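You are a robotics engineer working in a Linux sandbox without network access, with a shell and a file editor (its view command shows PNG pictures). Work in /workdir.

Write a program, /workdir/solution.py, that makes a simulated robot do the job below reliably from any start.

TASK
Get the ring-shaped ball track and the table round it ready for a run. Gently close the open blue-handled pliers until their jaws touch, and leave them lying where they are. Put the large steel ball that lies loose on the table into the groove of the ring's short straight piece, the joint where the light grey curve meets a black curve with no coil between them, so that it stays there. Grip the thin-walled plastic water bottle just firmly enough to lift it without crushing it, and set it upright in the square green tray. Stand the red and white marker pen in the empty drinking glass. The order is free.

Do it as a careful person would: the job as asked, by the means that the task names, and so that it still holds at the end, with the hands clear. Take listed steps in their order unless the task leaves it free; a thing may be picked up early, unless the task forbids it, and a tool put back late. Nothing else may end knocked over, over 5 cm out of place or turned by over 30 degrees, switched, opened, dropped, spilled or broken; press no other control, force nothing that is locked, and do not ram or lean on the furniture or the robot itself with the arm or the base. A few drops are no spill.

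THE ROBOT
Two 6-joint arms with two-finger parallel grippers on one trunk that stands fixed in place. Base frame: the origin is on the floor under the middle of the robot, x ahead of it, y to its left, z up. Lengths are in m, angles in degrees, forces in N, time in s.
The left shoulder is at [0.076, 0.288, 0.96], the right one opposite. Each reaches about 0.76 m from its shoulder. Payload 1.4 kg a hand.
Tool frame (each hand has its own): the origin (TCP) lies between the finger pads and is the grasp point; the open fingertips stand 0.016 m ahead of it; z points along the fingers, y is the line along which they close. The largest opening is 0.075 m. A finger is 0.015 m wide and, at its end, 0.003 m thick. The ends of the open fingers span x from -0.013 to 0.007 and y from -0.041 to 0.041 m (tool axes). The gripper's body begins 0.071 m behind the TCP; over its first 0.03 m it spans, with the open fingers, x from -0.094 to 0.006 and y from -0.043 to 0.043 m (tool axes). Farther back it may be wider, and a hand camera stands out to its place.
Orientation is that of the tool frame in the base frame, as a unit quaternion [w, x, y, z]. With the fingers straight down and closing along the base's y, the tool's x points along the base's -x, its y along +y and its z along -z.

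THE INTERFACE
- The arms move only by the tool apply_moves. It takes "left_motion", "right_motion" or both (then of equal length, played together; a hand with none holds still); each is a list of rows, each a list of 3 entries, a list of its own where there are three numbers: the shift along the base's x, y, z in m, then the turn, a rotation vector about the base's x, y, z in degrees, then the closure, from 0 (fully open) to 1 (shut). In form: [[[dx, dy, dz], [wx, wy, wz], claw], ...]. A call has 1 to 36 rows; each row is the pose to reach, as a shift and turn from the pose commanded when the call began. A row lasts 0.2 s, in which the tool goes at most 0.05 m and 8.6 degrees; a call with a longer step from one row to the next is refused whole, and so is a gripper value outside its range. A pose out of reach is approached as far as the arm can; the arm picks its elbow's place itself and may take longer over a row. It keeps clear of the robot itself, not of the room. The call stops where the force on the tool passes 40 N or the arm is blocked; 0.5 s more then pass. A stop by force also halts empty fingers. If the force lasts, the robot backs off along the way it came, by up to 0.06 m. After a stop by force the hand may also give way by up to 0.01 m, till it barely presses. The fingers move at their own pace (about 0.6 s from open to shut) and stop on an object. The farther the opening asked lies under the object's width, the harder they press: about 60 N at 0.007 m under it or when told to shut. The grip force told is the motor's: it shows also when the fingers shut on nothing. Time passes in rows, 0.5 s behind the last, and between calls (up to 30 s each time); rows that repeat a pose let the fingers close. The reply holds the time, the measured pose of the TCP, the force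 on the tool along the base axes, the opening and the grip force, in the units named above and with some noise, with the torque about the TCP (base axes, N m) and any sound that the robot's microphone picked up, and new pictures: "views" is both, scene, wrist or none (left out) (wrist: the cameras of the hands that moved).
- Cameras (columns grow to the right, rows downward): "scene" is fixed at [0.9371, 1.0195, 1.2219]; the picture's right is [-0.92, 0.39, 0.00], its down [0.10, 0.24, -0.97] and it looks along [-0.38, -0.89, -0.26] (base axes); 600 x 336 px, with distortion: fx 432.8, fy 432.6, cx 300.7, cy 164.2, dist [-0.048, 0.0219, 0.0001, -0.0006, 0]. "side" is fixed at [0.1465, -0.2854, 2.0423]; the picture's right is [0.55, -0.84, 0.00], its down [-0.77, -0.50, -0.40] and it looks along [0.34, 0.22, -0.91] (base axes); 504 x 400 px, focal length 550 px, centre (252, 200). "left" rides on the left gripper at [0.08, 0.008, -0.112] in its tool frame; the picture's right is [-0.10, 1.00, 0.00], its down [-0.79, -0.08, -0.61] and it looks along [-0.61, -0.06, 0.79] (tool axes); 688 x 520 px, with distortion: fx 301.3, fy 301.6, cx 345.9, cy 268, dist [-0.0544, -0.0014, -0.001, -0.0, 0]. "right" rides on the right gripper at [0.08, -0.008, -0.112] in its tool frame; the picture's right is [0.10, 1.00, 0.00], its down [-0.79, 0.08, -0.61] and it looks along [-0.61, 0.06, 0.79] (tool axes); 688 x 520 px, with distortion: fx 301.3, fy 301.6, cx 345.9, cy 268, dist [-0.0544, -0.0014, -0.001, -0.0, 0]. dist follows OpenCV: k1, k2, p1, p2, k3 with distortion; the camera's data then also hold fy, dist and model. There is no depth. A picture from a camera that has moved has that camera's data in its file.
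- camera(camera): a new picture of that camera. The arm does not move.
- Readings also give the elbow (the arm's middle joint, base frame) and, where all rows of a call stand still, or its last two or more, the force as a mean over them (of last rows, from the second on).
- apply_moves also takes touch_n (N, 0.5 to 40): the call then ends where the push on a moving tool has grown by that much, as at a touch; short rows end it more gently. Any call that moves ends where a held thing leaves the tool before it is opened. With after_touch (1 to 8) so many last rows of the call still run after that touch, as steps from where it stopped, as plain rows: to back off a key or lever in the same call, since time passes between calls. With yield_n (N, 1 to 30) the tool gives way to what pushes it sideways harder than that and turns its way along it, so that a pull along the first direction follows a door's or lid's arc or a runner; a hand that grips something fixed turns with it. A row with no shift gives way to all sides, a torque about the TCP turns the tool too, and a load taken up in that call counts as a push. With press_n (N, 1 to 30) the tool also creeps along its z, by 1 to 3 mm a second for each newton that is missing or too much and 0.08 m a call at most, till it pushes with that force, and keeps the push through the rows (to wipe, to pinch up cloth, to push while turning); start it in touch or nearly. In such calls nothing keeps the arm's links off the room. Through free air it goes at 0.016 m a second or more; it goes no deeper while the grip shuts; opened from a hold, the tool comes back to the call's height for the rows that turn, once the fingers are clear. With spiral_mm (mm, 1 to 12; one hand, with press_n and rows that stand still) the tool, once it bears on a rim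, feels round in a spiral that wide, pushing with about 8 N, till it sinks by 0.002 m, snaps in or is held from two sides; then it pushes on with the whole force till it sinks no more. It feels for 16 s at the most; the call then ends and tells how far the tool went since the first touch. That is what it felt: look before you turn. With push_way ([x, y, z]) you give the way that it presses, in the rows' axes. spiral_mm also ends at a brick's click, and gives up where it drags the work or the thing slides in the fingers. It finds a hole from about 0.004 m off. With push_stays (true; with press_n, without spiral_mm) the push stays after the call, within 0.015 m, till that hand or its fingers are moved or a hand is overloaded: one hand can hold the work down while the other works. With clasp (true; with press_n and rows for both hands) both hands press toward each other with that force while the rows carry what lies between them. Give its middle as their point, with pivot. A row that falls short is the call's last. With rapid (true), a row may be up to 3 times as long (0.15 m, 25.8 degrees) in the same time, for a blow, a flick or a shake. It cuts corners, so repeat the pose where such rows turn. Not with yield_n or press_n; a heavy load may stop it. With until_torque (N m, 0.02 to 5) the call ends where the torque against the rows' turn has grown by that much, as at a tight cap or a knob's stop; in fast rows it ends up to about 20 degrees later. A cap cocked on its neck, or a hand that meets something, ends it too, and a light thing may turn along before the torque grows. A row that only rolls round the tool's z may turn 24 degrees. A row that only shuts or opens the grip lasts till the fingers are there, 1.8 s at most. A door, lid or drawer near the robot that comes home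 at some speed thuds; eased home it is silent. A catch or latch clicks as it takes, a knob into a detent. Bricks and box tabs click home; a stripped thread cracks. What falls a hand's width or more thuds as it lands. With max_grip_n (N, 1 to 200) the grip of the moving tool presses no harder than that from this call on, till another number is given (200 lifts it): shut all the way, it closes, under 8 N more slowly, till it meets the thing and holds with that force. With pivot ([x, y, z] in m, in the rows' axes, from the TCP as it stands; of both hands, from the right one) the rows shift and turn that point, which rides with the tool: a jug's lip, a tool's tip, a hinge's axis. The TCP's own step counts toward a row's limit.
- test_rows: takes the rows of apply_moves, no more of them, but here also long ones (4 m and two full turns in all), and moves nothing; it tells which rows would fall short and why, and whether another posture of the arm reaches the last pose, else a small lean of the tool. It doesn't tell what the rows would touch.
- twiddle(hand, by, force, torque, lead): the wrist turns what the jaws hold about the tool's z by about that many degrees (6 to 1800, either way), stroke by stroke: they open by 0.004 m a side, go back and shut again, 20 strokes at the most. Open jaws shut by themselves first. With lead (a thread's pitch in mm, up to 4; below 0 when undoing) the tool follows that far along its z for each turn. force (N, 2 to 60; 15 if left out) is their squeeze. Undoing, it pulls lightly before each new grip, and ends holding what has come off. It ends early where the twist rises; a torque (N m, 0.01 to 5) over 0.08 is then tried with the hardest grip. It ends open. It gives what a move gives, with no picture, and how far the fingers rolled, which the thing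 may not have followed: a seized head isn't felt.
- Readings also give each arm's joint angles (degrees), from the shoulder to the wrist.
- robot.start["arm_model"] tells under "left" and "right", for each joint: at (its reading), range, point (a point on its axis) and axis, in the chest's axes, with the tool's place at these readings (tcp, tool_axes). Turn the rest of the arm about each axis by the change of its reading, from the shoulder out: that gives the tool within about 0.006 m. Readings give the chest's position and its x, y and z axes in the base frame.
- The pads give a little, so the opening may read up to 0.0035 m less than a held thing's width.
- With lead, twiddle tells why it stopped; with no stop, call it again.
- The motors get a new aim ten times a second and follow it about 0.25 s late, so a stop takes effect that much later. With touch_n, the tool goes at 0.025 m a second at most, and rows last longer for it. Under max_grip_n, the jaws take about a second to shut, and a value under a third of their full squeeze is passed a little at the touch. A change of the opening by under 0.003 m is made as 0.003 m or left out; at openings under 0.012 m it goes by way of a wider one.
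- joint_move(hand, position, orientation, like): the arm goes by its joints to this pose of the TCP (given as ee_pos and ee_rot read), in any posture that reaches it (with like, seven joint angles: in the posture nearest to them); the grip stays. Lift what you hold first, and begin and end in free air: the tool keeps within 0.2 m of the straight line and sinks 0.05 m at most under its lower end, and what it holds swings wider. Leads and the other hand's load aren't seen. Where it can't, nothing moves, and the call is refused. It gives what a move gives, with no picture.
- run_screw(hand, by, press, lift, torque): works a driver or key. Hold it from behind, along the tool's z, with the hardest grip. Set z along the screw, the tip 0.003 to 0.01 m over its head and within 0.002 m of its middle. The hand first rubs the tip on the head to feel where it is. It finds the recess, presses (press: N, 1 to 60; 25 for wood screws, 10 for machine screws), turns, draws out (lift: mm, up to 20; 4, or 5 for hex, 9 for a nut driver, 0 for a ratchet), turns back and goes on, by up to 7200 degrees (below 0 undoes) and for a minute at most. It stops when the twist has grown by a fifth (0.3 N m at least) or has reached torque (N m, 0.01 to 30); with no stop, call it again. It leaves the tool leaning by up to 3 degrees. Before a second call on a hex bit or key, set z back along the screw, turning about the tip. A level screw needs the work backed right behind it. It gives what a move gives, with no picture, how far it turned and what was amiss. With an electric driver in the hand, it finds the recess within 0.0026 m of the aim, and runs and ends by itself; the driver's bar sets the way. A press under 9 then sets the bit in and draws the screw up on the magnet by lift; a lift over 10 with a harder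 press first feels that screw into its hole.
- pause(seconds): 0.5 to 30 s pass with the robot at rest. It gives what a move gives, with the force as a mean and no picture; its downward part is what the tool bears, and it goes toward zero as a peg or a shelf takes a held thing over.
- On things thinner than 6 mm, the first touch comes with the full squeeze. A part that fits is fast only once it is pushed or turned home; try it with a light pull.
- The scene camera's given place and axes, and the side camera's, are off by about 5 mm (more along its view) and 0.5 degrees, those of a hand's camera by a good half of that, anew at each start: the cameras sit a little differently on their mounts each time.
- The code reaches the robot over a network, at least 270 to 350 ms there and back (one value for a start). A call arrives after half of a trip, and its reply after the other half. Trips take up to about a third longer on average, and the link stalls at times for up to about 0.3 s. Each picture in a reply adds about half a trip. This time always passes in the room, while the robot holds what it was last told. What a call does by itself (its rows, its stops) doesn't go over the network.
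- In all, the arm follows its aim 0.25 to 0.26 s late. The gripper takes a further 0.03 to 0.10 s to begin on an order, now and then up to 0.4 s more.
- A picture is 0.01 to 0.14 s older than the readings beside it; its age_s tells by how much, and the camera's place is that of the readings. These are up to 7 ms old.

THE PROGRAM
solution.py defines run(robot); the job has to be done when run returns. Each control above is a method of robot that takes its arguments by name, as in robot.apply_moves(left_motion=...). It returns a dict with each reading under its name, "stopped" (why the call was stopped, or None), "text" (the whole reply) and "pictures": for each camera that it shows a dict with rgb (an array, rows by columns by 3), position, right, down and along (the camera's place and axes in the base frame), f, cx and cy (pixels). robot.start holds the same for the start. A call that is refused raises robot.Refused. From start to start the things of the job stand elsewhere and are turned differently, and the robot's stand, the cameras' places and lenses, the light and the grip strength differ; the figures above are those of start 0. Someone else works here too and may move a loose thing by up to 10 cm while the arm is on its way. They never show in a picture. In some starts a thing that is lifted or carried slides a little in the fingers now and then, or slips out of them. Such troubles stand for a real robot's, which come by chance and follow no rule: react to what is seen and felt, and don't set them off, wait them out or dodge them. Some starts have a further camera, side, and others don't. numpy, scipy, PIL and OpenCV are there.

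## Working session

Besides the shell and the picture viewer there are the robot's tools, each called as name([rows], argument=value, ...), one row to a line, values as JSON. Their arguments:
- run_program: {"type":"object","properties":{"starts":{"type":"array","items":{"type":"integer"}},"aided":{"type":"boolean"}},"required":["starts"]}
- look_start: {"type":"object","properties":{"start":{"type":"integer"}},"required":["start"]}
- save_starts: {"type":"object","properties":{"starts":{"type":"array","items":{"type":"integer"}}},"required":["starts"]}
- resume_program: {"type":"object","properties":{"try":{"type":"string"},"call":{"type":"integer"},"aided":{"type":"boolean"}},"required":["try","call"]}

Start 0 reads:
time: 0.0
left_ee_pos: [0.2454, 0.1172, 1.0328]
left_ee_rot: [-0.002, 0.002, 1.0, -0.004]
left_wrist_force: [0.4, 0.1, -0.5]
left_wrist_torque: [0.0, 0.0, -0.01]
left_finger_gap: 0.075
left_grip_force: 0.1
left_joint angles: [38.3, 5.5, 0.0, 86.7, 87.6, 89.5, 38.1]
left_elbow: [0.096, 0.2719, 1.2231]
right_ee_pos: [0.3961, -0.303, 0.8845]
right_ee_rot: [-0.001, -0.001, 1.0, -0.004]
right_wrist_force: [-0.1, -0.8, 0.0]
right_wrist_torque: [0.01, -0.01, 0.02]
right_finger_gap: 0.075
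right_grip_force: 0.0
right_joint angles: [-0.3, 26.7, 0.0, 93.4, 60.0, 90.4, -0.3]
right_elbow: [0.1989, -0.301, 1.1958]
chest position: [-0.0001, 0.0001, 0.96]
chest axes: [[1.0, 0.0, 0.0], [0.0, 1.0, 0.0], [0.0, 0.0, 1.0]]
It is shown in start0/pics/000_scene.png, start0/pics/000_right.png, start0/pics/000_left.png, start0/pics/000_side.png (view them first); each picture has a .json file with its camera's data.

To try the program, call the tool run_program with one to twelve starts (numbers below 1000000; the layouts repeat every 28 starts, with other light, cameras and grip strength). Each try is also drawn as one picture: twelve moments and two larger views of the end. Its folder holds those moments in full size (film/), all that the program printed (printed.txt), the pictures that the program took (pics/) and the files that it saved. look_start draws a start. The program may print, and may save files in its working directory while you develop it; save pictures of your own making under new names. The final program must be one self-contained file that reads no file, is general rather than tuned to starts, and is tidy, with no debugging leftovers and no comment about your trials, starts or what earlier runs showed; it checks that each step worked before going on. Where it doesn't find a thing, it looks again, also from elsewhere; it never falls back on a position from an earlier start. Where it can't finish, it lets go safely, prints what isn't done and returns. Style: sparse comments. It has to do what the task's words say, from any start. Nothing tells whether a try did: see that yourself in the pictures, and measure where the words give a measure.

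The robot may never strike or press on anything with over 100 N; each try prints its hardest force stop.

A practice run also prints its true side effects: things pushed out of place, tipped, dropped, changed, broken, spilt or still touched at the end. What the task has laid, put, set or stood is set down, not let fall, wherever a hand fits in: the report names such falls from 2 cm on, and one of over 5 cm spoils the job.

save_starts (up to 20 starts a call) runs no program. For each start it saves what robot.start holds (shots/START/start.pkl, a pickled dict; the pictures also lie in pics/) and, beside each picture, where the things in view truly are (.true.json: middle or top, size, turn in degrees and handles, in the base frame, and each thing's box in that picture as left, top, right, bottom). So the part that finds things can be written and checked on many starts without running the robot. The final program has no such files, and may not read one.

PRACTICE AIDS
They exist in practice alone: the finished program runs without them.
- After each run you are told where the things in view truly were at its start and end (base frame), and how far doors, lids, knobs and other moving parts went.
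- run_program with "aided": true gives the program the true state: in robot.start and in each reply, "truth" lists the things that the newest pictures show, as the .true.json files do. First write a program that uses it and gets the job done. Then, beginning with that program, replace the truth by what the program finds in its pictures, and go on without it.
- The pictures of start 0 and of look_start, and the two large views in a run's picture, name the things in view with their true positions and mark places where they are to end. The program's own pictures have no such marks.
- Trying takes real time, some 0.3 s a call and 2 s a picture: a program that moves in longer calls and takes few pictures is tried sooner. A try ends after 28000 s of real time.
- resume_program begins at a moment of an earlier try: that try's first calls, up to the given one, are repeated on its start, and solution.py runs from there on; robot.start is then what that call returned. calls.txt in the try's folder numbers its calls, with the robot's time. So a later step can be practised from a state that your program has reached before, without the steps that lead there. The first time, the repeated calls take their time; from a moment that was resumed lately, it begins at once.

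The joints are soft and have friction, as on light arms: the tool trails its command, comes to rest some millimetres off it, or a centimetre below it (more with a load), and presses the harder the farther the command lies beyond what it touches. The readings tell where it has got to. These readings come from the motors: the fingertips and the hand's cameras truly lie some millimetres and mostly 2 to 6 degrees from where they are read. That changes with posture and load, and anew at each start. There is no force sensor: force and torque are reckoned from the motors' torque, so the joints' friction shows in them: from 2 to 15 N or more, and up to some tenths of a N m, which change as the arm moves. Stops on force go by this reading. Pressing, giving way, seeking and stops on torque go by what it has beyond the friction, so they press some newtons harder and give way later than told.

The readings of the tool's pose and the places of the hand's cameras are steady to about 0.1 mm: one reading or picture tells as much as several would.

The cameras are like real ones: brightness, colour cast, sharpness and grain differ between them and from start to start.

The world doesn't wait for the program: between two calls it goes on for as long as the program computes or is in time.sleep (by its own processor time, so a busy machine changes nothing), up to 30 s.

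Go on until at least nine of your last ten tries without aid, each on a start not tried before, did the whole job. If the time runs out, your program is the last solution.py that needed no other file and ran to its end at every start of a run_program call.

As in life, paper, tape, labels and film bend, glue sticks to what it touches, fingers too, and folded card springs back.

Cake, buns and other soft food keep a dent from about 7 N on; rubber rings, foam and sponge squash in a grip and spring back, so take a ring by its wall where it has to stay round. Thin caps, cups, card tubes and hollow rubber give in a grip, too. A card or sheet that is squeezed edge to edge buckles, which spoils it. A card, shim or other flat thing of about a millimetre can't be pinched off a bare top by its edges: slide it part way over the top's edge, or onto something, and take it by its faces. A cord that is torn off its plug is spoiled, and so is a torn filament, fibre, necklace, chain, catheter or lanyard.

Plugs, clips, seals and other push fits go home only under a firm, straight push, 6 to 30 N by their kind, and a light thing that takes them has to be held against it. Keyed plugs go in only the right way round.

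```bash
cd /workdir; ls -laR . | head -50; cat start0/pics/*.json; python3 -c "import cv2, scipy, numpy, PIL; print(cv2.__version__, scipy.__version__, numpy.__version__, PIL.__version__)"; nproc; free -g; python3 --version; pip list 2>/dev/null
```

```text
.:
total 16
drwxr-xr-x  4 agent agent 4096 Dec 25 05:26 .
drwxr-xr-x 22 root  root  4096 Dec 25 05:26 ..
drwxr-xr-x  2 agent agent 4096 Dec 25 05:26 pics
drwxr-xr-x  3 agent agent 4096 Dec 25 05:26 start0

./pics:
total 8
drwxr-xr-x 2 agent agent 4096 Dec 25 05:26 .
drwxr-xr-x 4 agent agent 4096 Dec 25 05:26 ..

./start0:
total 12
drwxr-xr-x 3 agent agent 4096 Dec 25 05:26 .
drwxr-xr-x 4 agent agent 4096 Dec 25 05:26 ..
drwxr-xr-x 2 agent agent 4096 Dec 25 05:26 pics

./start0/pics:
total 1712
drwxr-xr-x 2 agent agent   4096 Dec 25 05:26 .
drwxr-xr-x 3 agent agent   4096 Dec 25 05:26 ..
-rw-r--r-- 1 agent agent    274 Jan  1  1970 000_left.json
-rw-r--r-- 1 agent agent 485657 Jan  1  1970 000_left.png
-rw-r--r-- 1 agent agent    274 Jan  1  1970 000_right.json
-rw-r--r-- 1 agent agent 512683 Jan  1  1970 000_right.png
-rw-r--r-- 1 agent agent    276 Jan  1  1970 000_scene.json
-rw-r--r-- 1 agent agent 323817 Jan  1  1970 000_scene.png
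-rw-r--r-- 1 agent agent    198 Jan  1  1970 000_side.json
-rw-r--r-- 1 agent agent 395935 Jan  1  1970 000_side.png
{"position": [0.1673, 0.1255, 1.1445], "right": [0.1018, 0.9948, -0.009], "down": [0.789, -0.0752, 0.6098], "along": [0.606, -0.0692, -0.7924], "f": 301.3, "cx": 345.9, "cy": 268.0, "fy": 301.6, "dist": [-0.0544, -0.0014, -0.001, -0.0, 0], "model": "radial", "age_s": 0.038}{"position": [0.3163, -0.3106, 0.9958], "right": [-0.0981, 0.9951, -0.0072], "down": [0.7882, 0.082, 0.61], "along": [0.6076, 0.0541, -0.7924], "f": 301.3, "cx": 345.9, "cy": 268.0, "fy": 301.6, "dist": [-0.0544, -0.0014, -0.001, -0.0, 0], "model": "radial", "age_s": 0.042}{"position": [0.9371, 1.0195, 1.2219], "right": [-0.9194, 0.3934, 0.0], "down": [0.1013, 0.2367, -0.9663], "along": [-0.3802, -0.8884, -0.2575], "f": 432.8, "cx": 300.7, "cy": 164.2, "fy": 432.6, "dist": [-0.048, 0.0219, 0.0001, -0.0006, 0], "model": "radial", "age_s": 0.035}{"position": [0.1465, -0.2854, 2.0423], "right": [0.5466, -0.8374, 0.0], "down": [-0.7662, -0.5001, -0.4036], "along": [0.338, 0.2206, -0.9149], "f": 549.5, "cx": 252.0, "cy": 200.0, "age_s": 0.023}4.12.0 1.16.1 2.3.5 12.3.0
2
               total        used        free      shared  buff/cache   available
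Mem:               3           0           3           0           0           3
Swap:              0           0           0
Python 3.13.15
```

View /workdir/start0/pics/000_scene.png

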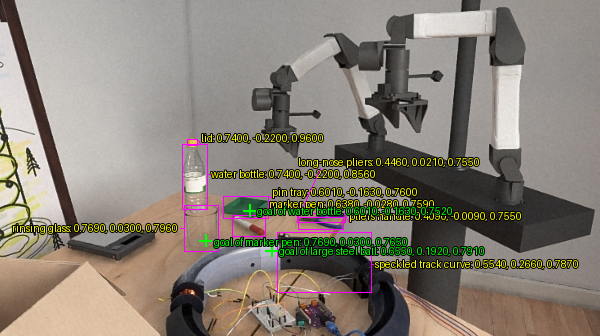

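View /workdir/start0/pics/000_side.png

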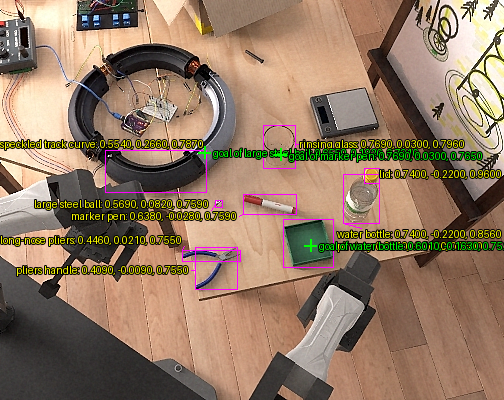

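View /workdir/start0/pics/000_left.png

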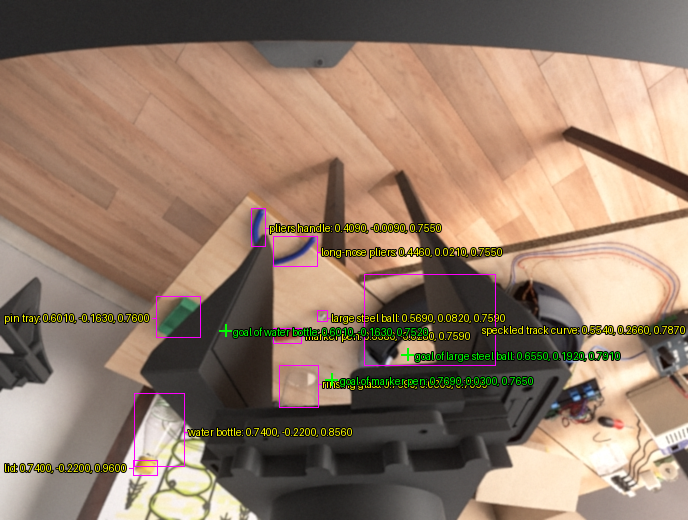

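View /workdir/start0/pics/000_right.png

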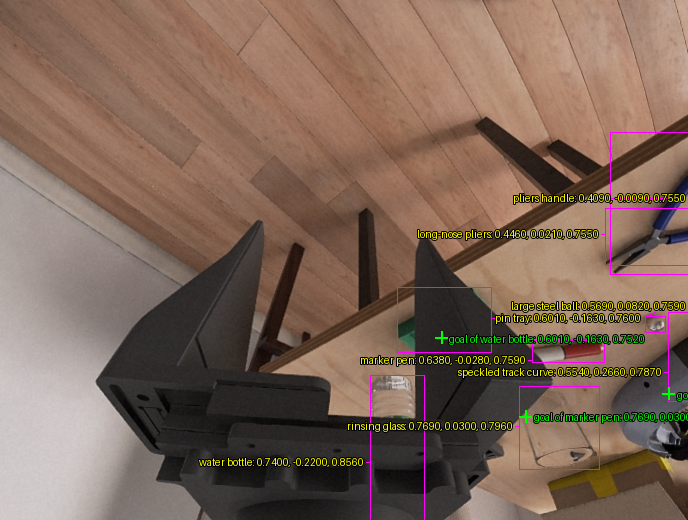

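save_starts(starts=[0,1,2,3,4,5,6,7,8,9,10,11,12,13,14,15,16,17,18,19])

```text
shots/0: start.pkl, pics/000_scene.true.json, pics/000_right.true.json, pics/000_left.true.json, pics/000_side.true.json
shots/1: start.pkl, pics/000_scene.true.json, pics/000_right.true.json, pics/000_left.true.json, pics/000_side.true.json
shots/2: start.pkl, pics/000_scene.true.json, pics/000_right.true.json, pics/000_left.true.json, pics/000_side.true.json
shots/3: start.pkl, pics/000_scene.true.json, pics/000_right.true.json, pics/000_left.true.json, pics/000_side.true.json
shots/4: start.pkl, pics/000_scene.true.json, pics/000_right.true.json, pics/000_left.true.json, pics/000_side.true.json
shots/5: start.pkl, pics/000_scene.true.json, pics/000_right.true.json, pics/000_left.true.json, pics/000_side.true.json
shots/6: start.pkl, pics/000_scene.true.json, pics/000_right.true.json, pics/000_left.true.json, pics/000_side.true.json
shots/7: start.pkl, pics/000_scene.true.json, pics/000_right.true.json, pics/000_left.true.json, pics/000_side.true.json
shots/8: start.pkl, pics/000_scene.true.json, pics/000_right.true.json, pics/000_left.true.json, pics/000_side.true.json
shots/9: start.pkl, pics/000_scene.true.json, pics/000_right.true.json, pics/000_left.true.json, pics/000_side.true.json
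shots/10: start.pkl, pics/000_scene.true.json, pics/000_right.true.json, pics/000_left.true.json, pics/000_side.true.json
shots/11: start.pkl, pics/000_scene.true.json, pics/000_right.true.json, pics/000_left.true.json, pics/000_side.true.json
shots/12: start.pkl, pics/000_scene.true.json, pics/000_right.true.json, pics/000_left.true.json, pics/000_side.true.json
shots/13: start.pkl, pics/000_scene.true.json, pics/000_right.true.json, pics/000_left.true.json, pics/000_side.true.json
shots/14: start.pkl, pics/000_scene.true.json, pics/000_right.true.json, pics/000_left.true.json, pics/000_side.true.json
shots/15: start.pkl, pics/000_scene.true.json, pics/000_right.true.json, pics/000_left.true.json, pics/000_side.true.json
shots/16: start.pkl, pics/000_scene.true.json, pics/000_right.true.json, pics/000_left.true.json, pics/000_side.true.json
shots/17: start.pkl, pics/000_scene.true.json, pics/000_right.true.json, pics/000_left.true.json, pics/000_side.true.json
shots/18: start.pkl, pics/000_scene.true.json, pics/000_right.true.json, pics/000_left.true.json, pics/000_side.true.json
shots/19: start.pkl, pics/000_scene.true.json, pics/000_right.true.json, pics/000_left.true.json, pics/000_side.true.json
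```

```bash
cd /workdir; ls -R shots/0; cat shots/0/pics/000_side.true.json; echo; python3 -c "
import pickle
d=pickle.load(open('shots/0/start.pkl','rb'))
for k,v in d.items():
    if k=='pictures':
        for c,p in v.items(): print(c,{a:(b if a!='rgb' else b.shape) for a,b in p.items()})
    else: print(k,repr(v))
"
```

```text
shots/0:
pics
start.pkl

shots/0/pics:
000_left.json
000_left.png
000_left.true.json
000_right.json
000_right.png
000_right.true.json
000_scene.json
000_scene.png
000_scene.true.json
000_side.json
000_side.png
000_side.true.json
{"time_s": 0.0, "things": [{"name": "pliers handle", "centre": [0.409, -0.009, 0.755], "moves": "turns", "axis": [0.0, 0.0, 1.0], "pivot": [0.457, -0.007, 0.755], "now": 25.0, "shut_open": [0.0, 30.0], "box": [195, 247, 237, 289]}, {"name": "large steel ball", "centre": [0.569, 0.082, 0.759], "size": [0.018, 0.018, 0.018], "yaw": 27.0, "tilt": 0, "foot_top_z": [0.75, 0.768], "box": [215, 200, 222, 207]}, {"name": "straight track groove", "top": [0.655, 0.192, 0.791], "size": [0.04, 0.017], "yaw": -10.0}, {"name": "water bottle", "centre": [0.74, -0.22, 0.856], "size": [0.064, 0.064, 0.213], "yaw": -77.0, "tilt": 0, "foot_top_z": [0.75, 0.963], "box": [343, 174, 379, 223]}, {"name": "pin tray", "top": [0.601, -0.163, 0.752], "size": [0.094, 0.094], "yaw": -135.0}, {"name": "marker pen", "centre": [0.638, -0.028, 0.759], "size": [0.135, 0.02, 0.018], "yaw": 108.0, "tilt": 0, "foot_top_z": [0.75, 0.768], "box": [243, 194, 296, 214]}, {"name": "rinsing glass", "centre": [0.769, 0.03, 0.796], "size": [0.08, 0.078, 0.092], "yaw": -38.0, "tilt": 0, "foot_top_z": [0.75, 0.842], "box": [263, 125, 295, 168]}, {"name": "pin tray", "centre": [0.601, -0.163, 0.76], "size": [0.1, 0.1, 0.02], "yaw": -135.0, "tilt": 0, "foot_top_z":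 [0.75, 0.77], "box": [283, 219, 333, 267]}, {"name": "long-nose pliers", "centre": [0.446, 0.021, 0.755], "size": [0.14, 0.04, 0.014], "yaw": -45.0, "tilt": 0, "foot_top_z": [0.748, 0.762], "box": [182, 250, 240, 261]}, {"name": "lid", "centre": [0.74, -0.22, 0.96], "size": [0.032, 0.032, 0.013], "yaw": -78.0, "tilt": 0, "foot_top_z": [0.953, 0.966], "box": [364, 168, 379, 183]}, {"name": "speckled track curve", "centre": [0.554, 0.266, 0.787], "size": [0.108, 0.252, 0.074], "yaw": -135.0, "tilt": 0, "foot_top_z": [0.75, 0.824], "box": [105, 150, 206, 192]}]}
stopped None
text 'time: 0.0\nleft_ee_pos: [0.2454, 0.1172, 1.0328]\nleft_ee_rot: [-0.002, 0.002, 1.0, -0.004]\nleft_wrist_force: [0.4, 0.1, -0.5]\nleft_wrist_torque: [0.0, 0.0, -0.01]\nleft_finger_gap: 0.075\nleft_grip_force: 0.1\nleft_joint angles: [38.3, 5.5, 0.0, 86.7, 87.6, 89.5, 38.1]\nleft_elbow: [0.096, 0.2719, 1.2231]\nright_ee_pos: [0.3961, -0.303, 0.8845]\nright_ee_rot: [-0.001, -0.001, 1.0, -0.004]\nright_wrist_force: [-0.1, -0.8, 0.0]\nright_wrist_torque: [0.01, -0.01, 0.02]\nright_finger_gap: 0.075\nright_grip_force: 0.0\nright_joint angles: [-0.3, 26.7, 0.0, 93.4, 60.0, 90.4, -0.3]\nright_elbow: [0.1989, -0.301, 1.1958]\nchest position: [-0.0001, 0.0001, 0.96]\nchest axes: [[1.0, 0.0, 0.0], [0.0, 1.0, 0.0], [0.0, 0.0, 1.0]]'
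time 0.0
left_ee_pos [0.2454, 0.1172, 1.0328]
left_ee_rot [-0.002, 0.002, 1.0, -0.004]
left_wrist_force [0.4, 0.1, -0.5]
left_wrist_torque [0.0, 0.0, -0.01]
left_finger_gap 0.075
left_grip_force 0.1
left_joint angles [38.3, 5.5, 0.0, 86.7, 87.6, 89.5, 38.1]
left_elbow [0.096, 0.2719, 1.2231]
right_ee_pos [0.3961, -0.303, 0.8845]
right_ee_rot [-0.001, -0.001, 1.0, -0.004]
right_wrist_force [-0.1, -0.8, 0.0]
right_wrist_torque [0.01, -0.01, 0.02]
right_finger_gap 0.075
right_grip_force 0.0
right_joint angles [-0.3, 26.7, 0.0, 93.4, 60.0, 90.4, -0.3]
right_elbow [0.1989, -0.301, 1.1958]
chest position [-0.0001, 0.0001, 0.96]
chest axes [[1.0, 0.0, 0.0], [0.0, 1.0, 0.0], [0.0, 0.0, 1.0]]
scene {'position': array([0.9371, 1.0195, 1.2219]), 'right': array([-0.9194,  0.3934,  0.    ]), 'down': array([ 0.1013,  0.2367, -0.9663]), 'along': array([-0.3802, -0.8884, -0.2575]), 'f': 432.8, 'cx': 300.7, 'cy': 164.2, 'fy': 432.6, 'dist': array([-0.048 ,  0.0219,  0.0001, -0.0006,  0.    ]), 'model': 'radial', 'age_s': 0.035, 'rgb': (336, 600, 3)}
right {'position': array([ 0.3163, -0.3106,  0.9958]), 'right': array([-0.0981,  0.9951, -0.0072]), 'down': array([0.7882, 0.082 , 0.61  ]), 'along': array([ 0.6076,  0.0541, -0.7924]), 'f': 301.3, 'cx': 345.9, 'cy': 268.0, 'fy': 301.6, 'dist': array([-0.0544, -0.0014, -0.001 , -0.    ,  0.    ]), 'model': 'radial', 'age_s': 0.042, 'rgb': (520, 688, 3)}
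left {'position': array([0.1673, 0.1255, 1.1445]), 'right': array([ 0.1018,  0.9948, -0.009 ]), 'down': array([ 0.789 , -0.0752,  0.6098]), 'along': array([ 0.606 , -0.0692, -0.7924]), 'f': 301.3, 'cx': 345.9, 'cy': 268.0, 'fy': 301.6, 'dist': array([-0.0544, -0.0014, -0.001 , -0.    ,  0.    ]), 'model': 'radial', 'age_s': 0.038, 'rgb': (520, 688, 3)}
side {'position': array([ 0.1465, -0.2854,  2.0423]), 'right': array([ 0.5466, -0.8374,  0.    ]), 'down': array([-0.7662, -0.5001, -0.4036]), 'along': array([ 0.338 ,  0.2206, -0.9149]), 'f': 549.5, 'cx': 252.0, 'cy': 200.0, 'age_s': 0.023, 'rgb': (400, 504, 3)}
arm_model {'left': {'at': [38.28, 5.53, 0.0, 86.75, 87.59, 89.5, 38.08], 'range': [[-148.0, 173.0], [-88.0, 118.0], [0.0, 0.0], [2.0, 175.0], [-88.0, 88.0], [2.0, 178.0], [-118.0, 118.0]], 'point': [[0.06, 0.3, -0.0409], [0.0757, 0.2876, 0.0], [0.0757, 0.2876, 0.0], [0.0957, 0.2718, 0.2628], [0.2897, 0.1187, 0.313], [0.3209, 0.0941, 0.2391], [0.2897, 0.1183, 0.2037]], 'axis': [[0.0, 0.0, -1.0], [0.6195, 0.785, 0.0], [0.0, 0.0, 0.0], [0.6195, 0.785, 0.0], [0.6195, 0.785, 0.0], [0.785, -0.6195, 0.0022], [0.0036, 0.0082, 1.0]], 'slides': [False, False, False, False, False, False, False], 'tcp': [0.2452, 0.1174, 0.0728], 'tool_axes': [[-1.0, 0.0035, 0.0036], [0.0035, 1.0, -0.0082], [-0.0036, -0.0082, -1.0]]}, 'right': {'at': [-0.26, 26.7, 0.0, 93.42, 59.98, 90.38, -0.32], 'range': [[-148.0, 173.0], [-88.0, 118.0], [0.0, 0.0], [2.0, 175.0], [-88.0, 88.0], [2.0, 178.0], [-118.0, 118.0]], 'point': [[0.06, -0.3, -0.0409], [0.08, -0.3001, 0.0], [0.08, -0.3001, 0.0], [0.1986, -0.3006, 0.2359], [0.4406, -0.3017, 0.1648], [0.48, -0.3019, 0.0907], [0.4404, -0.302, 0.0555]], 'axis': [[0.0, 0.0, 1.0], [0.0046, 1.0, 0.0], [0.0, 0.0, 0.0], [0.0046, 1.0, 0.0], [0.0046, 1.0, 0.0], [-1.0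, 0.0046, 0.0017], [-0.0018, -0.0067, -1.0]], 'slides': [False, False, False, False, False, False, False], 'tcp': [0.3962, -0.3029, -0.0754], 'tool_axes': [[-1.0, -0.0011, 0.0018], [-0.0011, 1.0, -0.0067], [-0.0018, -0.0067, -1.0]]}}
```

save_starts(starts=[20,21,22,23,24,25,26,27,28,29,30,31,32,33,34,35,36,37,38,39])

```text
shots/20: start.pkl, pics/000_scene.true.json, pics/000_right.true.json, pics/000_left.true.json, pics/000_side.true.json
shots/21: start.pkl, pics/000_scene.true.json, pics/000_right.true.json, pics/000_left.true.json, pics/000_side.true.json
shots/22: start.pkl, pics/000_scene.true.json, pics/000_right.true.json, pics/000_left.true.json, pics/000_side.true.json
shots/23: start.pkl, pics/000_scene.true.json, pics/000_right.true.json, pics/000_left.true.json, pics/000_side.true.json
shots/24: start.pkl, pics/000_scene.true.json, pics/000_right.true.json, pics/000_left.true.json, pics/000_side.true.json
shots/25: start.pkl, pics/000_scene.true.json, pics/000_right.true.json, pics/000_left.true.json, pics/000_side.true.json
shots/26: start.pkl, pics/000_scene.true.json, pics/000_right.true.json, pics/000_left.true.json, pics/000_side.true.json
shots/27: start.pkl, pics/000_scene.true.json, pics/000_right.true.json, pics/000_left.true.json, pics/000_side.true.json
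shots/28: start.pkl, pics/000_scene.true.json, pics/000_right.true.json, pics/000_left.true.json, pics/000_side.true.json
shots/29: start.pkl, pics/000_scene.true.json, pics/000_right.true.json, pics/000_left.true.json, pics/000_side.true.json
shots/30: start.pkl, pics/000_scene.true.json, pics/000_right.true.json, pics/000_left.true.json, pics/000_side.true.json
shots/31: start.pkl, pics/000_scene.true.json, pics/000_right.true.json, pics/000_left.true.json, pics/000_side.true.json
shots/32: start.pkl, pics/000_scene.true.json, pics/000_right.true.json, pics/000_left.true.json, pics/000_side.true.json
shots/33: start.pkl, pics/000_scene.true.json, pics/000_right.true.json, pics/000_left.true.json, pics/000_side.true.json
shots/34: start.pkl, pics/000_scene.true.json, pics/000_right.true.json, pics/000_left.true.json, pics/000_side.true.json
shots/35: start.pkl, pics/000_scene.true.json, pics/000_right.true.json, pics/000_left.true.json, pics/000_side.true.json
shots/36: start.pkl, pics/000_scene.true.json, pics/000_right.true.json, pics/000_left.true.json, pics/000_side.true.json
shots/37: start.pkl, pics/000_scene.true.json, pics/000_right.true.json, pics/000_left.true.json, pics/000_side.true.json
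shots/38: start.pkl, pics/000_scene.true.json, pics/000_right.true.json, pics/000_left.true.json, pics/000_side.true.json
shots/39: start.pkl, pics/000_scene.true.json, pics/000_right.true.json, pics/000_left.true.json, pics/000_side.true.json
```

```bash
cd /workdir; mkdir -p dev; cat > dev/summ.py <<'E'
import pickle, json, glob, os, numpy as np
for s in range(40):
    d=pickle.load(open(f'shots/{s}/start.pkl','rb'))
    T={}
    for f in glob.glob(f'shots/{s}/pics/*.true.json'):
        for t in json.load(open(f))['things']:
            T[t['name']+('_top' if 'top' in t else '')]=t
    def g(n):
        t=T.get(n)
        if not t: return '   none   '
        c=t.get('centre',t.get('top'))
        return f"({c[0]:.2f},{c[1]:+.2f},{c[2]:.3f}|{t.get('yaw',t.get('now')):+.0f})"
    print(s,'side' in d['pictures'],'ball',g('large steel ball'),'grv',g('straight track groove_top'),'bot',g('water bottle'),'tray',g('pin tray'),'pen',g('marker pen'),'gl',g('rinsing glass'),'pl',g('long-nose pliers'),T.get('pliers handle',{}).get('now'))
    if s<40: print('    ',d['left_ee_pos'],d['right_ee_pos'],d['chest position'],d['pictures']['scene']['position'],d['pictures'].get('side',{}).get('position'), [k for k in T if k not in ('large steel ball','straight track groove_top','water bottle','pin tray','pin tray_top','marker pen','rinsing glass','long-nose pliers','pliers handle','lid','speckled track curve')])
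E
python3 dev/summ.py
```

```text
0 True ball (0.57,+0.08,0.759|+27) grv (0.66,+0.19,0.791|-10) bot (0.74,-0.22,0.856|-77) tray (0.60,-0.16,0.760|-135) pen (0.64,-0.03,0.759|+108) gl (0.77,+0.03,0.796|-38) pl (0.45,+0.02,0.755|-45) 25.0
     [0.2454, 0.1172, 1.0328] [0.3961, -0.303, 0.8845] [-0.0001, 0.0001, 0.96] [0.9371 1.0195 1.2219] [ 0.1465 -0.2854  2.0423] []
1 True ball (0.53,+0.08,0.759|-119) grv (0.62,+0.16,0.791|-10) bot (0.74,-0.23,0.856|+33) tray (0.57,-0.20,0.760|-135) pen (0.46,-0.13,0.759|+29) gl (0.64,-0.03,0.796|-159) pl (0.41,-0.01,0.755|-45) 25.0
     [0.252, 0.1085, 1.0322] [0.2893, -0.1649, 1.0318] [-0.0, -0.0001, 0.96] [ 0.3901 -0.8626  1.1724] [0.5198 0.4006 2.0584] ['steel ball', 'coil lead', 'taped coil', 'sensor wire', 'straight track piece']
2 True ball (0.50,+0.10,0.759|-144) grv (0.58,+0.19,0.791|-10) bot (0.67,-0.21,0.856|-46) tray (0.53,-0.16,0.760|-135) pen (0.47,+0.04,0.759|-46) gl (0.60,+0.04,0.796|-179) pl    none    25.0
     [0.3973, 0.3006, 0.8856] [0.3981, -0.3029, 0.8847] [0.0, -0.0002, 0.9602] [ 1.0228 -0.5572  1.295 ] [ 0.1241 -1.1792  1.9927] ['steel ball', 'taped coil', 'coil lead', 'sensor wire', 'jumper wire']
3 True ball (0.57,+0.06,0.759|+5) grv (0.69,+0.16,0.791|-10) bot (0.80,-0.12,0.856|+150) tray (0.64,-0.20,0.760|-135) pen (0.58,-0.11,0.759|-156) gl (0.70,-0.00,0.796|-139) pl (0.48,-0.01,0.755|-45) 25.0
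     [0.2486, 0.1149, 1.0326] [0.3159, -0.1528, 1.0296] [-0.0001, -0.0001, 0.9602] [1.2314 0.2795 1.1455] [0.4551 0.1808 1.7173] ['coil lead']
4 True ball (0.59,+0.12,0.759|-32) grv (0.66,+0.19,0.791|-10) bot (0.75,-0.04,0.856|+29) tray (0.60,-0.16,0.760|-135) pen (0.46,-0.08,0.759|-40) gl (0.67,+0.05,0.796|-145) pl (0.45,+0.02,0.755|-45) 25.0
     [0.2404, 0.127, 1.0336] [0.3966, -0.3028, 0.8847] [-0.0, 0.0001, 0.9601] [1.14   0.2857 1.2701] [0.3343 0.1727 1.7084] ['steel ball', 'coil lead']
5 True ball (0.53,+0.16,0.759|+2) grv (0.62,+0.23,0.791|-10) bot (0.75,-0.10,0.856|-116) tray (0.57,-0.13,0.760|-135) pen (0.51,+0.05,0.759|+138) gl (0.69,+0.06,0.796|-140) pl (0.41,+0.06,0.755|-45) 25.0
     [0.2882, 0.1713, 1.0323] [0.2516, -0.1081, 1.0319] [-0.0001, -0.0001, 0.96] [0.5216 0.7872 1.2141] [0.2983 0.0072 1.7643] ['steel ball', 'coil lead', 'taped coil', 'sensor wire', 'straight track piece']
6 True ball (0.60,+0.08,0.759|+31) grv (0.69,+0.16,0.791|-10) bot (0.75,-0.08,0.856|+12) tray    none    pen (0.60,-0.05,0.759|+132) gl (0.67,-0.01,0.796|+27) pl (0.48,-0.01,0.755|-45) 25.0
     [0.303, 0.3001, 1.0323] [0.246, -0.1237, 1.0358] [-0.0, 0.0002, 0.9599] [ 1.1486 -0.3437  1.3005] [0.5516 0.1906 1.7801] ['coil lead', 'steel ball', 'taped coil', 'sensor wire']
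7 True ball (0.51,+0.13,0.759|-46) grv (0.62,+0.23,0.791|-10) bot (0.78,-0.12,0.856|-119) tray    none    pen (0.49,-0.06,0.759|-156) gl (0.71,+0.03,0.796|-58) pl (0.41,+0.06,0.755|-45) 25.0
     [0.3999, 0.2995, 0.8851] [0.3964, -0.3026, 0.8843] [0.0001, -0.0001, 0.9601] [1.0305 0.5814 1.1806] [0.3697 0.2617 1.7309] ['steel ball', 'taped coil', 'coil lead', 'sensor wire', 'straight track piece', 'jumper wire']
8 True ball (0.50,+0.12,0.759|+57) grv (0.62,+0.23,0.791|-10) bot (0.69,-0.02,0.856|-94) tray (0.57,-0.13,0.760|-135) pen (0.42,-0.05,0.759|-36) gl (0.58,+0.05,0.796|-122) pl (0.41,+0.06,0.755|-45) 25.0
     [0.2489, 0.1145, 1.0323] [0.3955, -0.3002, 0.8843] [-0.0001, 0.0, 0.9599] [-0.0425  0.5474  1.2611] [ 0.2531 -0.2171  1.6809] ['steel ball']
9 True ball (0.49,+0.11,0.759|-177) grv (0.58,+0.19,0.791|-10) bot (0.72,-0.10,0.856|+149) tray (0.53,-0.16,0.760|-135) pen (0.35,-0.08,0.759|+131) gl (0.62,-0.05,0.796|+128) pl (0.38,+0.02,0.755|-45) 25.0
     [0.2464, 0.1177, 1.0326] [0.2463, -0.1222, 1.0361] [-0.0, 0.0001, 0.9601] [ 0.6012 -0.8065  1.1216] [0.5749 0.0494 1.7711] ['steel ball', 'coil lead', 'taped coil', 'straight track piece', 'sensor wire']
10 True ball (0.52,+0.10,0.759|+132) grv (0.58,+0.19,0.791|-10) bot (0.63,-0.10,0.856|+176) tray (0.53,-0.16,0.760|-135) pen (0.49,-0.08,0.759|-145) gl (0.59,+0.02,0.796|-58) pl (0.38,+0.02,0.755|-45) 25.0
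     [0.247, 0.1185, 1.0327] [0.3957, -0.3002, 0.8841] [0.0, -0.0001, 0.96] [0.7053 0.6964 1.2573] [0.4605 0.2283 1.729 ] ['steel ball', 'coil lead', 'taped coil', 'straight track piece', 'sensor wire']
11 True ball (0.56,+0.08,0.759|+83) grv (0.66,+0.19,0.791|-10) bot (0.77,-0.15,0.856|+95) tray (0.60,-0.16,0.760|-135) pen (0.51,-0.11,0.759|+44) gl (0.77,+0.00,0.796|+33) pl (0.45,+0.02,0.755|-45) 25.0
     [0.3963, 0.2992, 0.8849] [0.397, -0.2997, 0.8844] [-0.0001, 0.0001, 0.9601] [1.181  0.3613 1.1728] [ 0.4244 -0.104   1.7554] ['coil lead', 'taped coil', 'sensor wire', 'jumper wire']
12 True ball (0.63,+0.06,0.759|+177) grv (0.69,+0.16,0.791|-10) bot (0.74,-0.10,0.856|+26) tray (0.64,-0.20,0.760|-135) pen (0.50,-0.14,0.759|+137) gl (0.71,+0.02,0.796|+36) pl (0.48,-0.01,0.755|-45) 25.0
     [0.2469, 0.1165, 1.0331] [0.2857, -0.1737, 1.0322] [0.0, -0.0001, 0.96] [ 0.3667 -0.7906  1.0887] [ 0.458  -0.2624  1.7222] ['steel ball', 'coil lead']
13 True ball (0.56,+0.08,0.759|+128) grv (0.66,+0.19,0.791|-10) bot (0.78,-0.20,0.856|+19) tray    none    pen (0.47,-0.09,0.759|-34) gl (0.74,-0.04,0.796|-119) pl (0.45,+0.02,0.755|-45) 25.0
     [0.2481, 0.1123, 1.0325] [0.2447, -0.1217, 1.0331] [-0.0001, -0.0, 0.96] [1.0283 0.579  1.2306] [ 0.6847 -0.2424  1.7611] []
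14 True ball (0.54,+0.15,0.759|+48) grv (0.62,+0.23,0.791|-10) bot (0.73,-0.14,0.856|+161) tray (0.57,-0.13,0.760|-135) pen (0.47,-0.07,0.759|-165) gl (0.72,+0.05,0.796|+127) pl (0.41,+0.06,0.755|-45) 25.0
     [0.2871, 0.1698, 1.0316] [0.2449, -0.1229, 1.0334] [0.0, 0.0001, 0.9602] [1.0688 0.5755 1.1251] [0.4407 0.0751 1.7847] ['steel ball', 'coil lead', 'taped coil', 'straight track piece', 'sensor wire']
15 True ball (0.51,+0.14,0.759|-124) grv (0.62,+0.23,0.791|-10) bot (0.72,-0.13,0.856|+16) tray (0.57,-0.13,0.760|-135) pen (0.52,-0.03,0.759|+30) gl (0.59,+0.08,0.796|+150) pl (0.41,+0.06,0.755|-45) 25.0
     [0.2478, 0.112, 1.0329] [0.3982, -0.3007, 0.8845] [0.0001, 0.0001, 0.9598] [0.1012 0.6981 1.0882] [ 0.4518 -0.1189  1.7736] []
16 True ball (0.53,+0.12,0.759|-52) grv (0.62,+0.23,0.791|-10) bot (0.75,+0.02,0.856|+172) tray (0.57,-0.13,0.760|-135) pen (0.47,-0.06,0.759|+28) gl (0.57,+0.06,0.796|-127) pl (0.41,+0.06,0.755|-45) 25.0
     [0.2877, 0.1676, 1.0325] [0.3976, -0.3012, 0.8847] [0.0, 0.0, 0.96] [1.1352 0.3457 1.2267] [ 0.5053 -0.2463  1.7061] ['steel ball', 'coil lead', 'taped coil', 'sensor wire', 'straight track piece']
17 True ball (0.54,+0.10,0.759|-75) grv (0.66,+0.19,0.791|-10) bot (0.81,-0.17,0.856|+51) tray (0.60,-0.16,0.760|-135) pen (0.59,-0.04,0.759|-42) gl (0.73,+0.01,0.796|+103) pl (0.45,+0.02,0.755|-45) 25.0
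     [0.3982, 0.2976, 0.8857] [0.3933, -0.3033, 0.8849] [-0.0001, 0.0001, 0.9601] [ 1.158  -0.4444  1.2867] [0.6173 0.1718 1.7458] ['steel ball', 'coil lead', 'taped coil', 'jumper wire', 'controller board']
18 True ball (0.55,+0.07,0.759|+120) grv (0.66,+0.19,0.791|-10) bot (0.74,-0.13,0.856|+170) tray (0.60,-0.16,0.760|-135) pen (0.58,-0.06,0.759|+44) gl (0.78,-0.01,0.796|+155) pl (0.45,+0.02,0.755|-45) 25.0
     [0.2453, 0.1175, 1.0329] [0.2499, -0.1076, 1.0324] [-0.0001, 0.0002, 0.96] [1.1788 0.3753 1.2263] [ 0.6638 -0.0856  1.7547] []
19 True ball (0.54,+0.06,0.759|+23) grv (0.62,+0.16,0.791|-10) bot (0.77,-0.15,0.856|+147) tray    none    pen (0.40,-0.12,0.759|-48) gl (0.62,+0.00,0.796|-86) pl (0.41,-0.01,0.755|-45) 25.0
     [0.3063, 0.3003, 1.0331] [0.2432, -0.1311, 1.0359] [-0.0, 0.0001, 0.96] [1.1932 0.3178 1.1244] [0.2547 0.1189 1.734 ] ['coil lead', 'steel ball', 'taped coil', 'sensor wire', 'jumper wire']
20 True ball (0.58,+0.12,0.759|+36) grv (0.66,+0.19,0.791|-10) bot (0.72,-0.03,0.856|-107) tray (0.60,-0.16,0.760|-135) pen (0.53,-0.10,0.759|+52) gl (0.61,+0.01,0.796|-43) pl    none    25.0
     [0.397, 0.2985, 0.885] [0.398, -0.3023, 0.8845] [0.0001, -0.0, 0.96] [0.7889 0.6602 1.2799] [0.3248 0.194  1.7152] ['coil lead', 'taped coil', 'sensor wire', 'jumper wire', 'controller board']
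21 True ball (0.54,+0.09,0.759|-178) grv (0.66,+0.19,0.791|-10) bot (0.77,+0.00,0.856|+172) tray (0.60,-0.16,0.760|-135) pen (0.52,-0.06,0.759|-135) gl (0.63,+0.05,0.796|+21) pl (0.45,+0.02,0.755|-45) 25.0
     [0.2445, 0.1202, 1.0327] [0.3985, -0.303, 0.8846] [0.0001, 0.0001, 0.96] [1.0396 0.4514 1.2765] [0.6106 0.1759 1.7141] ['steel ball']
22 True ball (0.57,+0.06,0.759|-107) grv (0.66,+0.12,0.791|-10) bot (0.81,-0.26,0.856|-136) tray    none    pen (0.53,-0.15,0.759|-114) gl (0.63,-0.03,0.796|-102) pl (0.45,-0.05,0.755|-45) 25.0
     [0.3063, 0.3, 1.0331] [0.2697, -0.1954, 1.0329] [0.0, 0.0001, 0.9601] [0.4081 0.7535 1.2315] [0.5796 0.2336 1.7688] ['coil lead', 'steel ball', 'taped coil', 'sensor wire']
23 True ball (0.56,+0.04,0.759|+165) grv (0.66,+0.12,0.791|-10) bot (0.81,-0.23,0.856|+51) tray    none    pen (0.59,-0.06,0.759|+33) gl (0.73,-0.16,0.796|+97) pl (0.45,-0.05,0.755|-45) 25.0
     [0.3062, 0.298, 1.0329] [0.2401, -0.1287, 1.0332] [-0.0001, -0.0001, 0.9601] [0.8802 0.69   1.1539] [ 0.4942 -0.1456  1.8046] ['coil lead', 'steel ball', 'taped coil', 'sensor wire']
24 True ball (0.53,+0.04,0.759|+74) grv (0.62,+0.16,0.791|-10) bot (0.79,-0.21,0.856|+104) tray    none    pen (0.48,-0.14,0.759|+19) gl (0.61,-0.00,0.796|-178) pl (0.41,-0.01,0.755|-45) 25.0
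     [0.3062, 0.3005, 1.0307] [0.2483, -0.1115, 1.0317] [0.0001, -0.0, 0.96] [0.8961 0.6576 1.2071] [ 0.4132 -0.1059  1.7975] ['coil lead', 'steel ball', 'taped coil', 'sensor wire', 'jumper wire']
25 True ball (0.61,+0.07,0.759|+158) grv (0.69,+0.16,0.791|-10) bot (0.77,-0.25,0.856|-89) tray    none    pen (0.54,-0.12,0.759|-128) gl (0.69,-0.04,0.796|+67) pl (0.48,-0.01,0.755|-45) 25.0
     [0.3065, 0.2983, 1.032] [0.2505, -0.116, 1.033] [0.0003, 0.0, 0.9599] [ 0.0384 -0.6848  1.1511] [ 0.4688 -0.1606  1.7906] ['coil lead', 'steel ball', 'taped coil', 'sensor wire']
26 True ball (0.48,+0.08,0.759|-71) grv (0.58,+0.19,0.791|-10) bot (0.75,-0.10,0.856|-53) tray (0.53,-0.16,0.760|-135) pen (0.45,-0.06,0.759|-135) gl (0.56,+0.04,0.796|+175) pl (0.38,+0.02,0.755|-45) 25.0
     [0.2483, 0.1117, 1.0324] [0.2517, -0.1065, 1.032] [0.0002, -0.0002, 0.9603] [ 0.825  -1.0636  1.3785] [0.684  0.0232 1.7575] ['steel ball', 'coil lead', 'taped coil', 'straight track piece', 'sensor wire']
27 True ball (0.58,+0.11,0.759|-70) grv (0.66,+0.19,0.791|-10) bot (0.75,-0.07,0.856|-74) tray    none    pen (0.52,-0.06,0.759|-135) gl (0.62,+0.03,0.796|+163) pl (0.45,+0.02,0.755|-45) 25.0
     [0.2426, 0.1239, 1.0334] [0.2452, -0.1263, 1.0358] [0.0001, -0.0, 0.96] [ 0.0925 -0.6559  1.1186] [ 0.2792 -0.0445  1.7166] []
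28 True ball (0.57,+0.08,0.759|+27) grv (0.66,+0.19,0.791|-10) bot (0.74,-0.22,0.856|-77) tray    none    pen (0.64,-0.03,0.759|+108) gl (0.77,+0.03,0.796|-38) pl (0.45,+0.02,0.755|-45) 25.0
     [0.2423, 0.1223, 1.0335] [0.2423, -0.123, 1.0331] [-0.0001, -0.0001, 0.96] [ 0.1136 -0.6758  1.2695] [ 0.439  -0.1764  1.7699] []
29 True ball (0.53,+0.08,0.759|-119) grv (0.62,+0.16,0.791|-10) bot (0.74,-0.23,0.856|+33) tray    none    pen (0.46,-0.13,0.759|+29) gl (0.64,-0.03,0.796|-159) pl (0.41,-0.01,0.755|-45) 25.0
     [0.3068, 0.3002, 1.0315] [0.2514, -0.1078, 1.032] [-0.0001, 0.0002, 0.96] [ 0.577  -0.8116  1.2113] [ 0.4997 -0.0856  1.7864] ['coil lead', 'steel ball', 'taped coil', 'sensor wire', 'jumper wire']
30 True ball (0.50,+0.10,0.759|-144) grv (0.58,+0.19,0.791|-10) bot (0.67,-0.21,0.856|-46) tray (0.53,-0.16,0.760|-135) pen (0.47,+0.04,0.759|-46) gl (0.60,+0.04,0.796|-179) pl (0.38,+0.02,0.755|-45) 25.0
     [0.2419, 0.1295, 1.0326] [0.3982, -0.2995, 0.8846] [0.0, 0.0, 0.96] [ 0.0263 -0.6637  1.2663] [0.4268 0.2972 1.7259] ['steel ball', 'coil lead', 'taped coil', 'straight track piece']
31 True ball (0.57,+0.06,0.759|+5) grv (0.69,+0.16,0.791|-10) bot (0.80,-0.12,0.856|+150) tray (0.64,-0.20,0.760|-135) pen (0.58,-0.11,0.759|-156) gl (0.70,-0.00,0.796|-139) pl    none    25.0
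     [0.3979, 0.303, 0.8851] [0.3985, -0.3031, 0.8871] [0.0, -0.0, 0.9599] [1.0363 0.945  1.2887] [0.3093 0.087  1.7311] ['steel ball', 'taped coil', 'sensor wire', 'jumper pin']
32 True ball (0.59,+0.12,0.759|-32) grv (0.66,+0.19,0.791|-10) bot (0.75,-0.04,0.856|+29) tray    none    pen (0.46,-0.08,0.759|-40) gl (0.67,+0.05,0.796|-145) pl (0.45,+0.02,0.755|-45) 25.0
     [0.2472, 0.1132, 1.0332] [0.2514, -0.1073, 1.0323] [-0.0, 0.0001, 0.9598] [ 0.3149 -0.7063  1.2444] [0.5842 0.0474 1.7479] ['steel ball']
33 True ball (0.53,+0.16,0.759|+2) grv (0.62,+0.23,0.791|-10) bot (0.75,-0.10,0.856|-116) tray (0.57,-0.13,0.760|-135) pen (0.51,+0.05,0.759|+138) gl (0.69,+0.06,0.796|-140) pl (0.41,+0.06,0.755|-45) 25.0
     [0.2387, 0.1304, 1.0333] [0.2496, -0.112, 1.0322] [0.0002, 0.0001, 0.9599] [0.3965 0.7878 1.1885] [ 0.2993 -0.0363  1.7638] []
34 True ball (0.60,+0.08,0.759|+31) grv (0.69,+0.16,0.791|-10) bot (0.75,-0.08,0.856|+12) tray    none    pen (0.60,-0.05,0.759|+132) gl (0.67,-0.01,0.796|+27) pl (0.48,-0.01,0.755|-45) 25.0
     [0.3031, 0.3012, 1.0294] [0.2887, -0.1653, 1.0315] [-0.0001, 0.0001, 0.9599] [0.4242 0.8042 1.2654] [ 0.3692 -0.0791  1.7875] ['coil lead', 'steel ball', 'taped coil', 'sensor wire']
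35 True ball (0.51,+0.13,0.759|-46) grv (0.62,+0.23,0.791|-10) bot (0.78,-0.12,0.856|-119) tray (0.57,-0.13,0.760|-135) pen (0.49,-0.06,0.759|-156) gl (0.71,+0.03,0.796|-58) pl (0.41,+0.06,0.755|-45) 25.0
     [0.2479, 0.1183, 1.0329] [0.3967, -0.2999, 0.8843] [0.0001, -0.0002, 0.9601] [0.3714 0.7478 1.2514] [0.3556 0.1916 1.7517] ['steel ball']
36 True ball (0.50,+0.12,0.759|+57) grv (0.62,+0.23,0.791|-10) bot (0.69,-0.02,0.856|-94) tray (0.57,-0.13,0.760|-135) pen (0.42,-0.05,0.759|-36) gl (0.58,+0.05,0.796|-122) pl (0.41,+0.06,0.755|-45) 25.0
     [0.242, 0.1282, 1.0331] [0.3963, -0.2996, 0.8845] [0.0, 0.0003, 0.96] [0.1425 0.695  1.2161] [0.2556 0.0813 1.7183] ['steel ball']
37 True ball (0.49,+0.11,0.759|-177) grv (0.58,+0.19,0.791|-10) bot (0.72,-0.10,0.856|+149) tray (0.53,-0.16,0.760|-135) pen (0.35,-0.08,0.759|+131) gl (0.62,-0.05,0.796|+128) pl (0.38,+0.02,0.755|-45) 25.0
     [0.2442, 0.1261, 1.0327] [0.253, -0.1038, 1.032] [0.0, -0.0, 0.96] [ 0.5971 -0.7953  1.1731] [0.5688 0.0463 1.7722] ['steel ball', 'coil lead', 'taped coil', 'straight track piece', 'sensor wire']
38 True ball (0.52,+0.10,0.759|+132) grv (0.58,+0.19,0.791|-10) bot (0.63,-0.10,0.856|+176) tray (0.53,-0.16,0.760|-135) pen (0.49,-0.08,0.759|-145) gl (0.59,+0.02,0.796|-58) pl (0.38,+0.02,0.755|-45) 25.0
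     [0.2426, 0.1227, 1.0333] [0.3964, -0.2999, 0.8843] [0.0, 0.0, 0.9599] [0.7135 1.0417 1.3699] [ 0.2395 -0.0208  1.7362] ['steel ball', 'coil lead', 'taped coil', 'straight track piece', 'sensor wire']
39 True ball (0.56,+0.08,0.759|+83) grv (0.66,+0.19,0.791|-10) bot (0.77,-0.15,0.856|+95) tray    none    pen (0.51,-0.11,0.759|+44) gl (0.77,+0.00,0.796|+33) pl (0.45,+0.02,0.755|-45) 25.0
     [0.3102, 0.3022, 1.0315] [0.2515, -0.1034, 1.0321] [-0.0, 0.0001, 0.96] [0.4438 0.7924 1.1332] [ 0.5398 -0.0381  1.7643] ['coil lead', 'steel ball', 'taped coil', 'jumper wire', 'sensor wire']
```

```bash
cd /workdir; cat > dev/mont.py <<'E'
import sys, cv2, numpy as np
def mont(files, out, cols=3, scale=1.0, labels=None):
    ims=[cv2.imread(f) if isinstance(f,str) else f for f in files]
    ims=[cv2.resize(i,None,fx=scale,fy=scale,interpolation=cv2.INTER_AREA if scale<1 else cv2.INTER_CUBIC) for i in ims]
    h=max(i.shape[0] for i in ims); w=max(i.shape[1] for i in ims)
    rows=(len(ims)+cols-1)//cols
    M=np.zeros((rows*h,cols*w,3),np.uint8)
    for k,i in enumerate(ims):
        r,c=divmod(k,cols); M[r*h:r*h+i.shape[0],c*w:c*w+i.shape[1]]=i
        l=labels[k] if labels else (files[k][-28:] if isinstance(files[k],str) else str(k))
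        cv2.putText(M,l,(c*w+3,r*h+14),0,0.45,(0,0,0),3);cv2.putText(M,l,(c*w+3,r*h+14),0,0.45,(0,255,255),1)
    cv2.imwrite(out,M)
if __name__=='__main__':
    mont(sys.argv[4:],sys.argv[1],int(sys.argv[2]),float(sys.argv[3]))
E
python3 dev/mont.py /tmp/a.png 3 1 shots/{0,1,2,3,4,5,6,7,8}/pics/000_side.png; python3 dev/mont.py /tmp/b.png 3 1 shots/{0,1,2,3,4,5,6,7,8,9,10,11}/pics/000_scene.png
```

```text
(no output)
```

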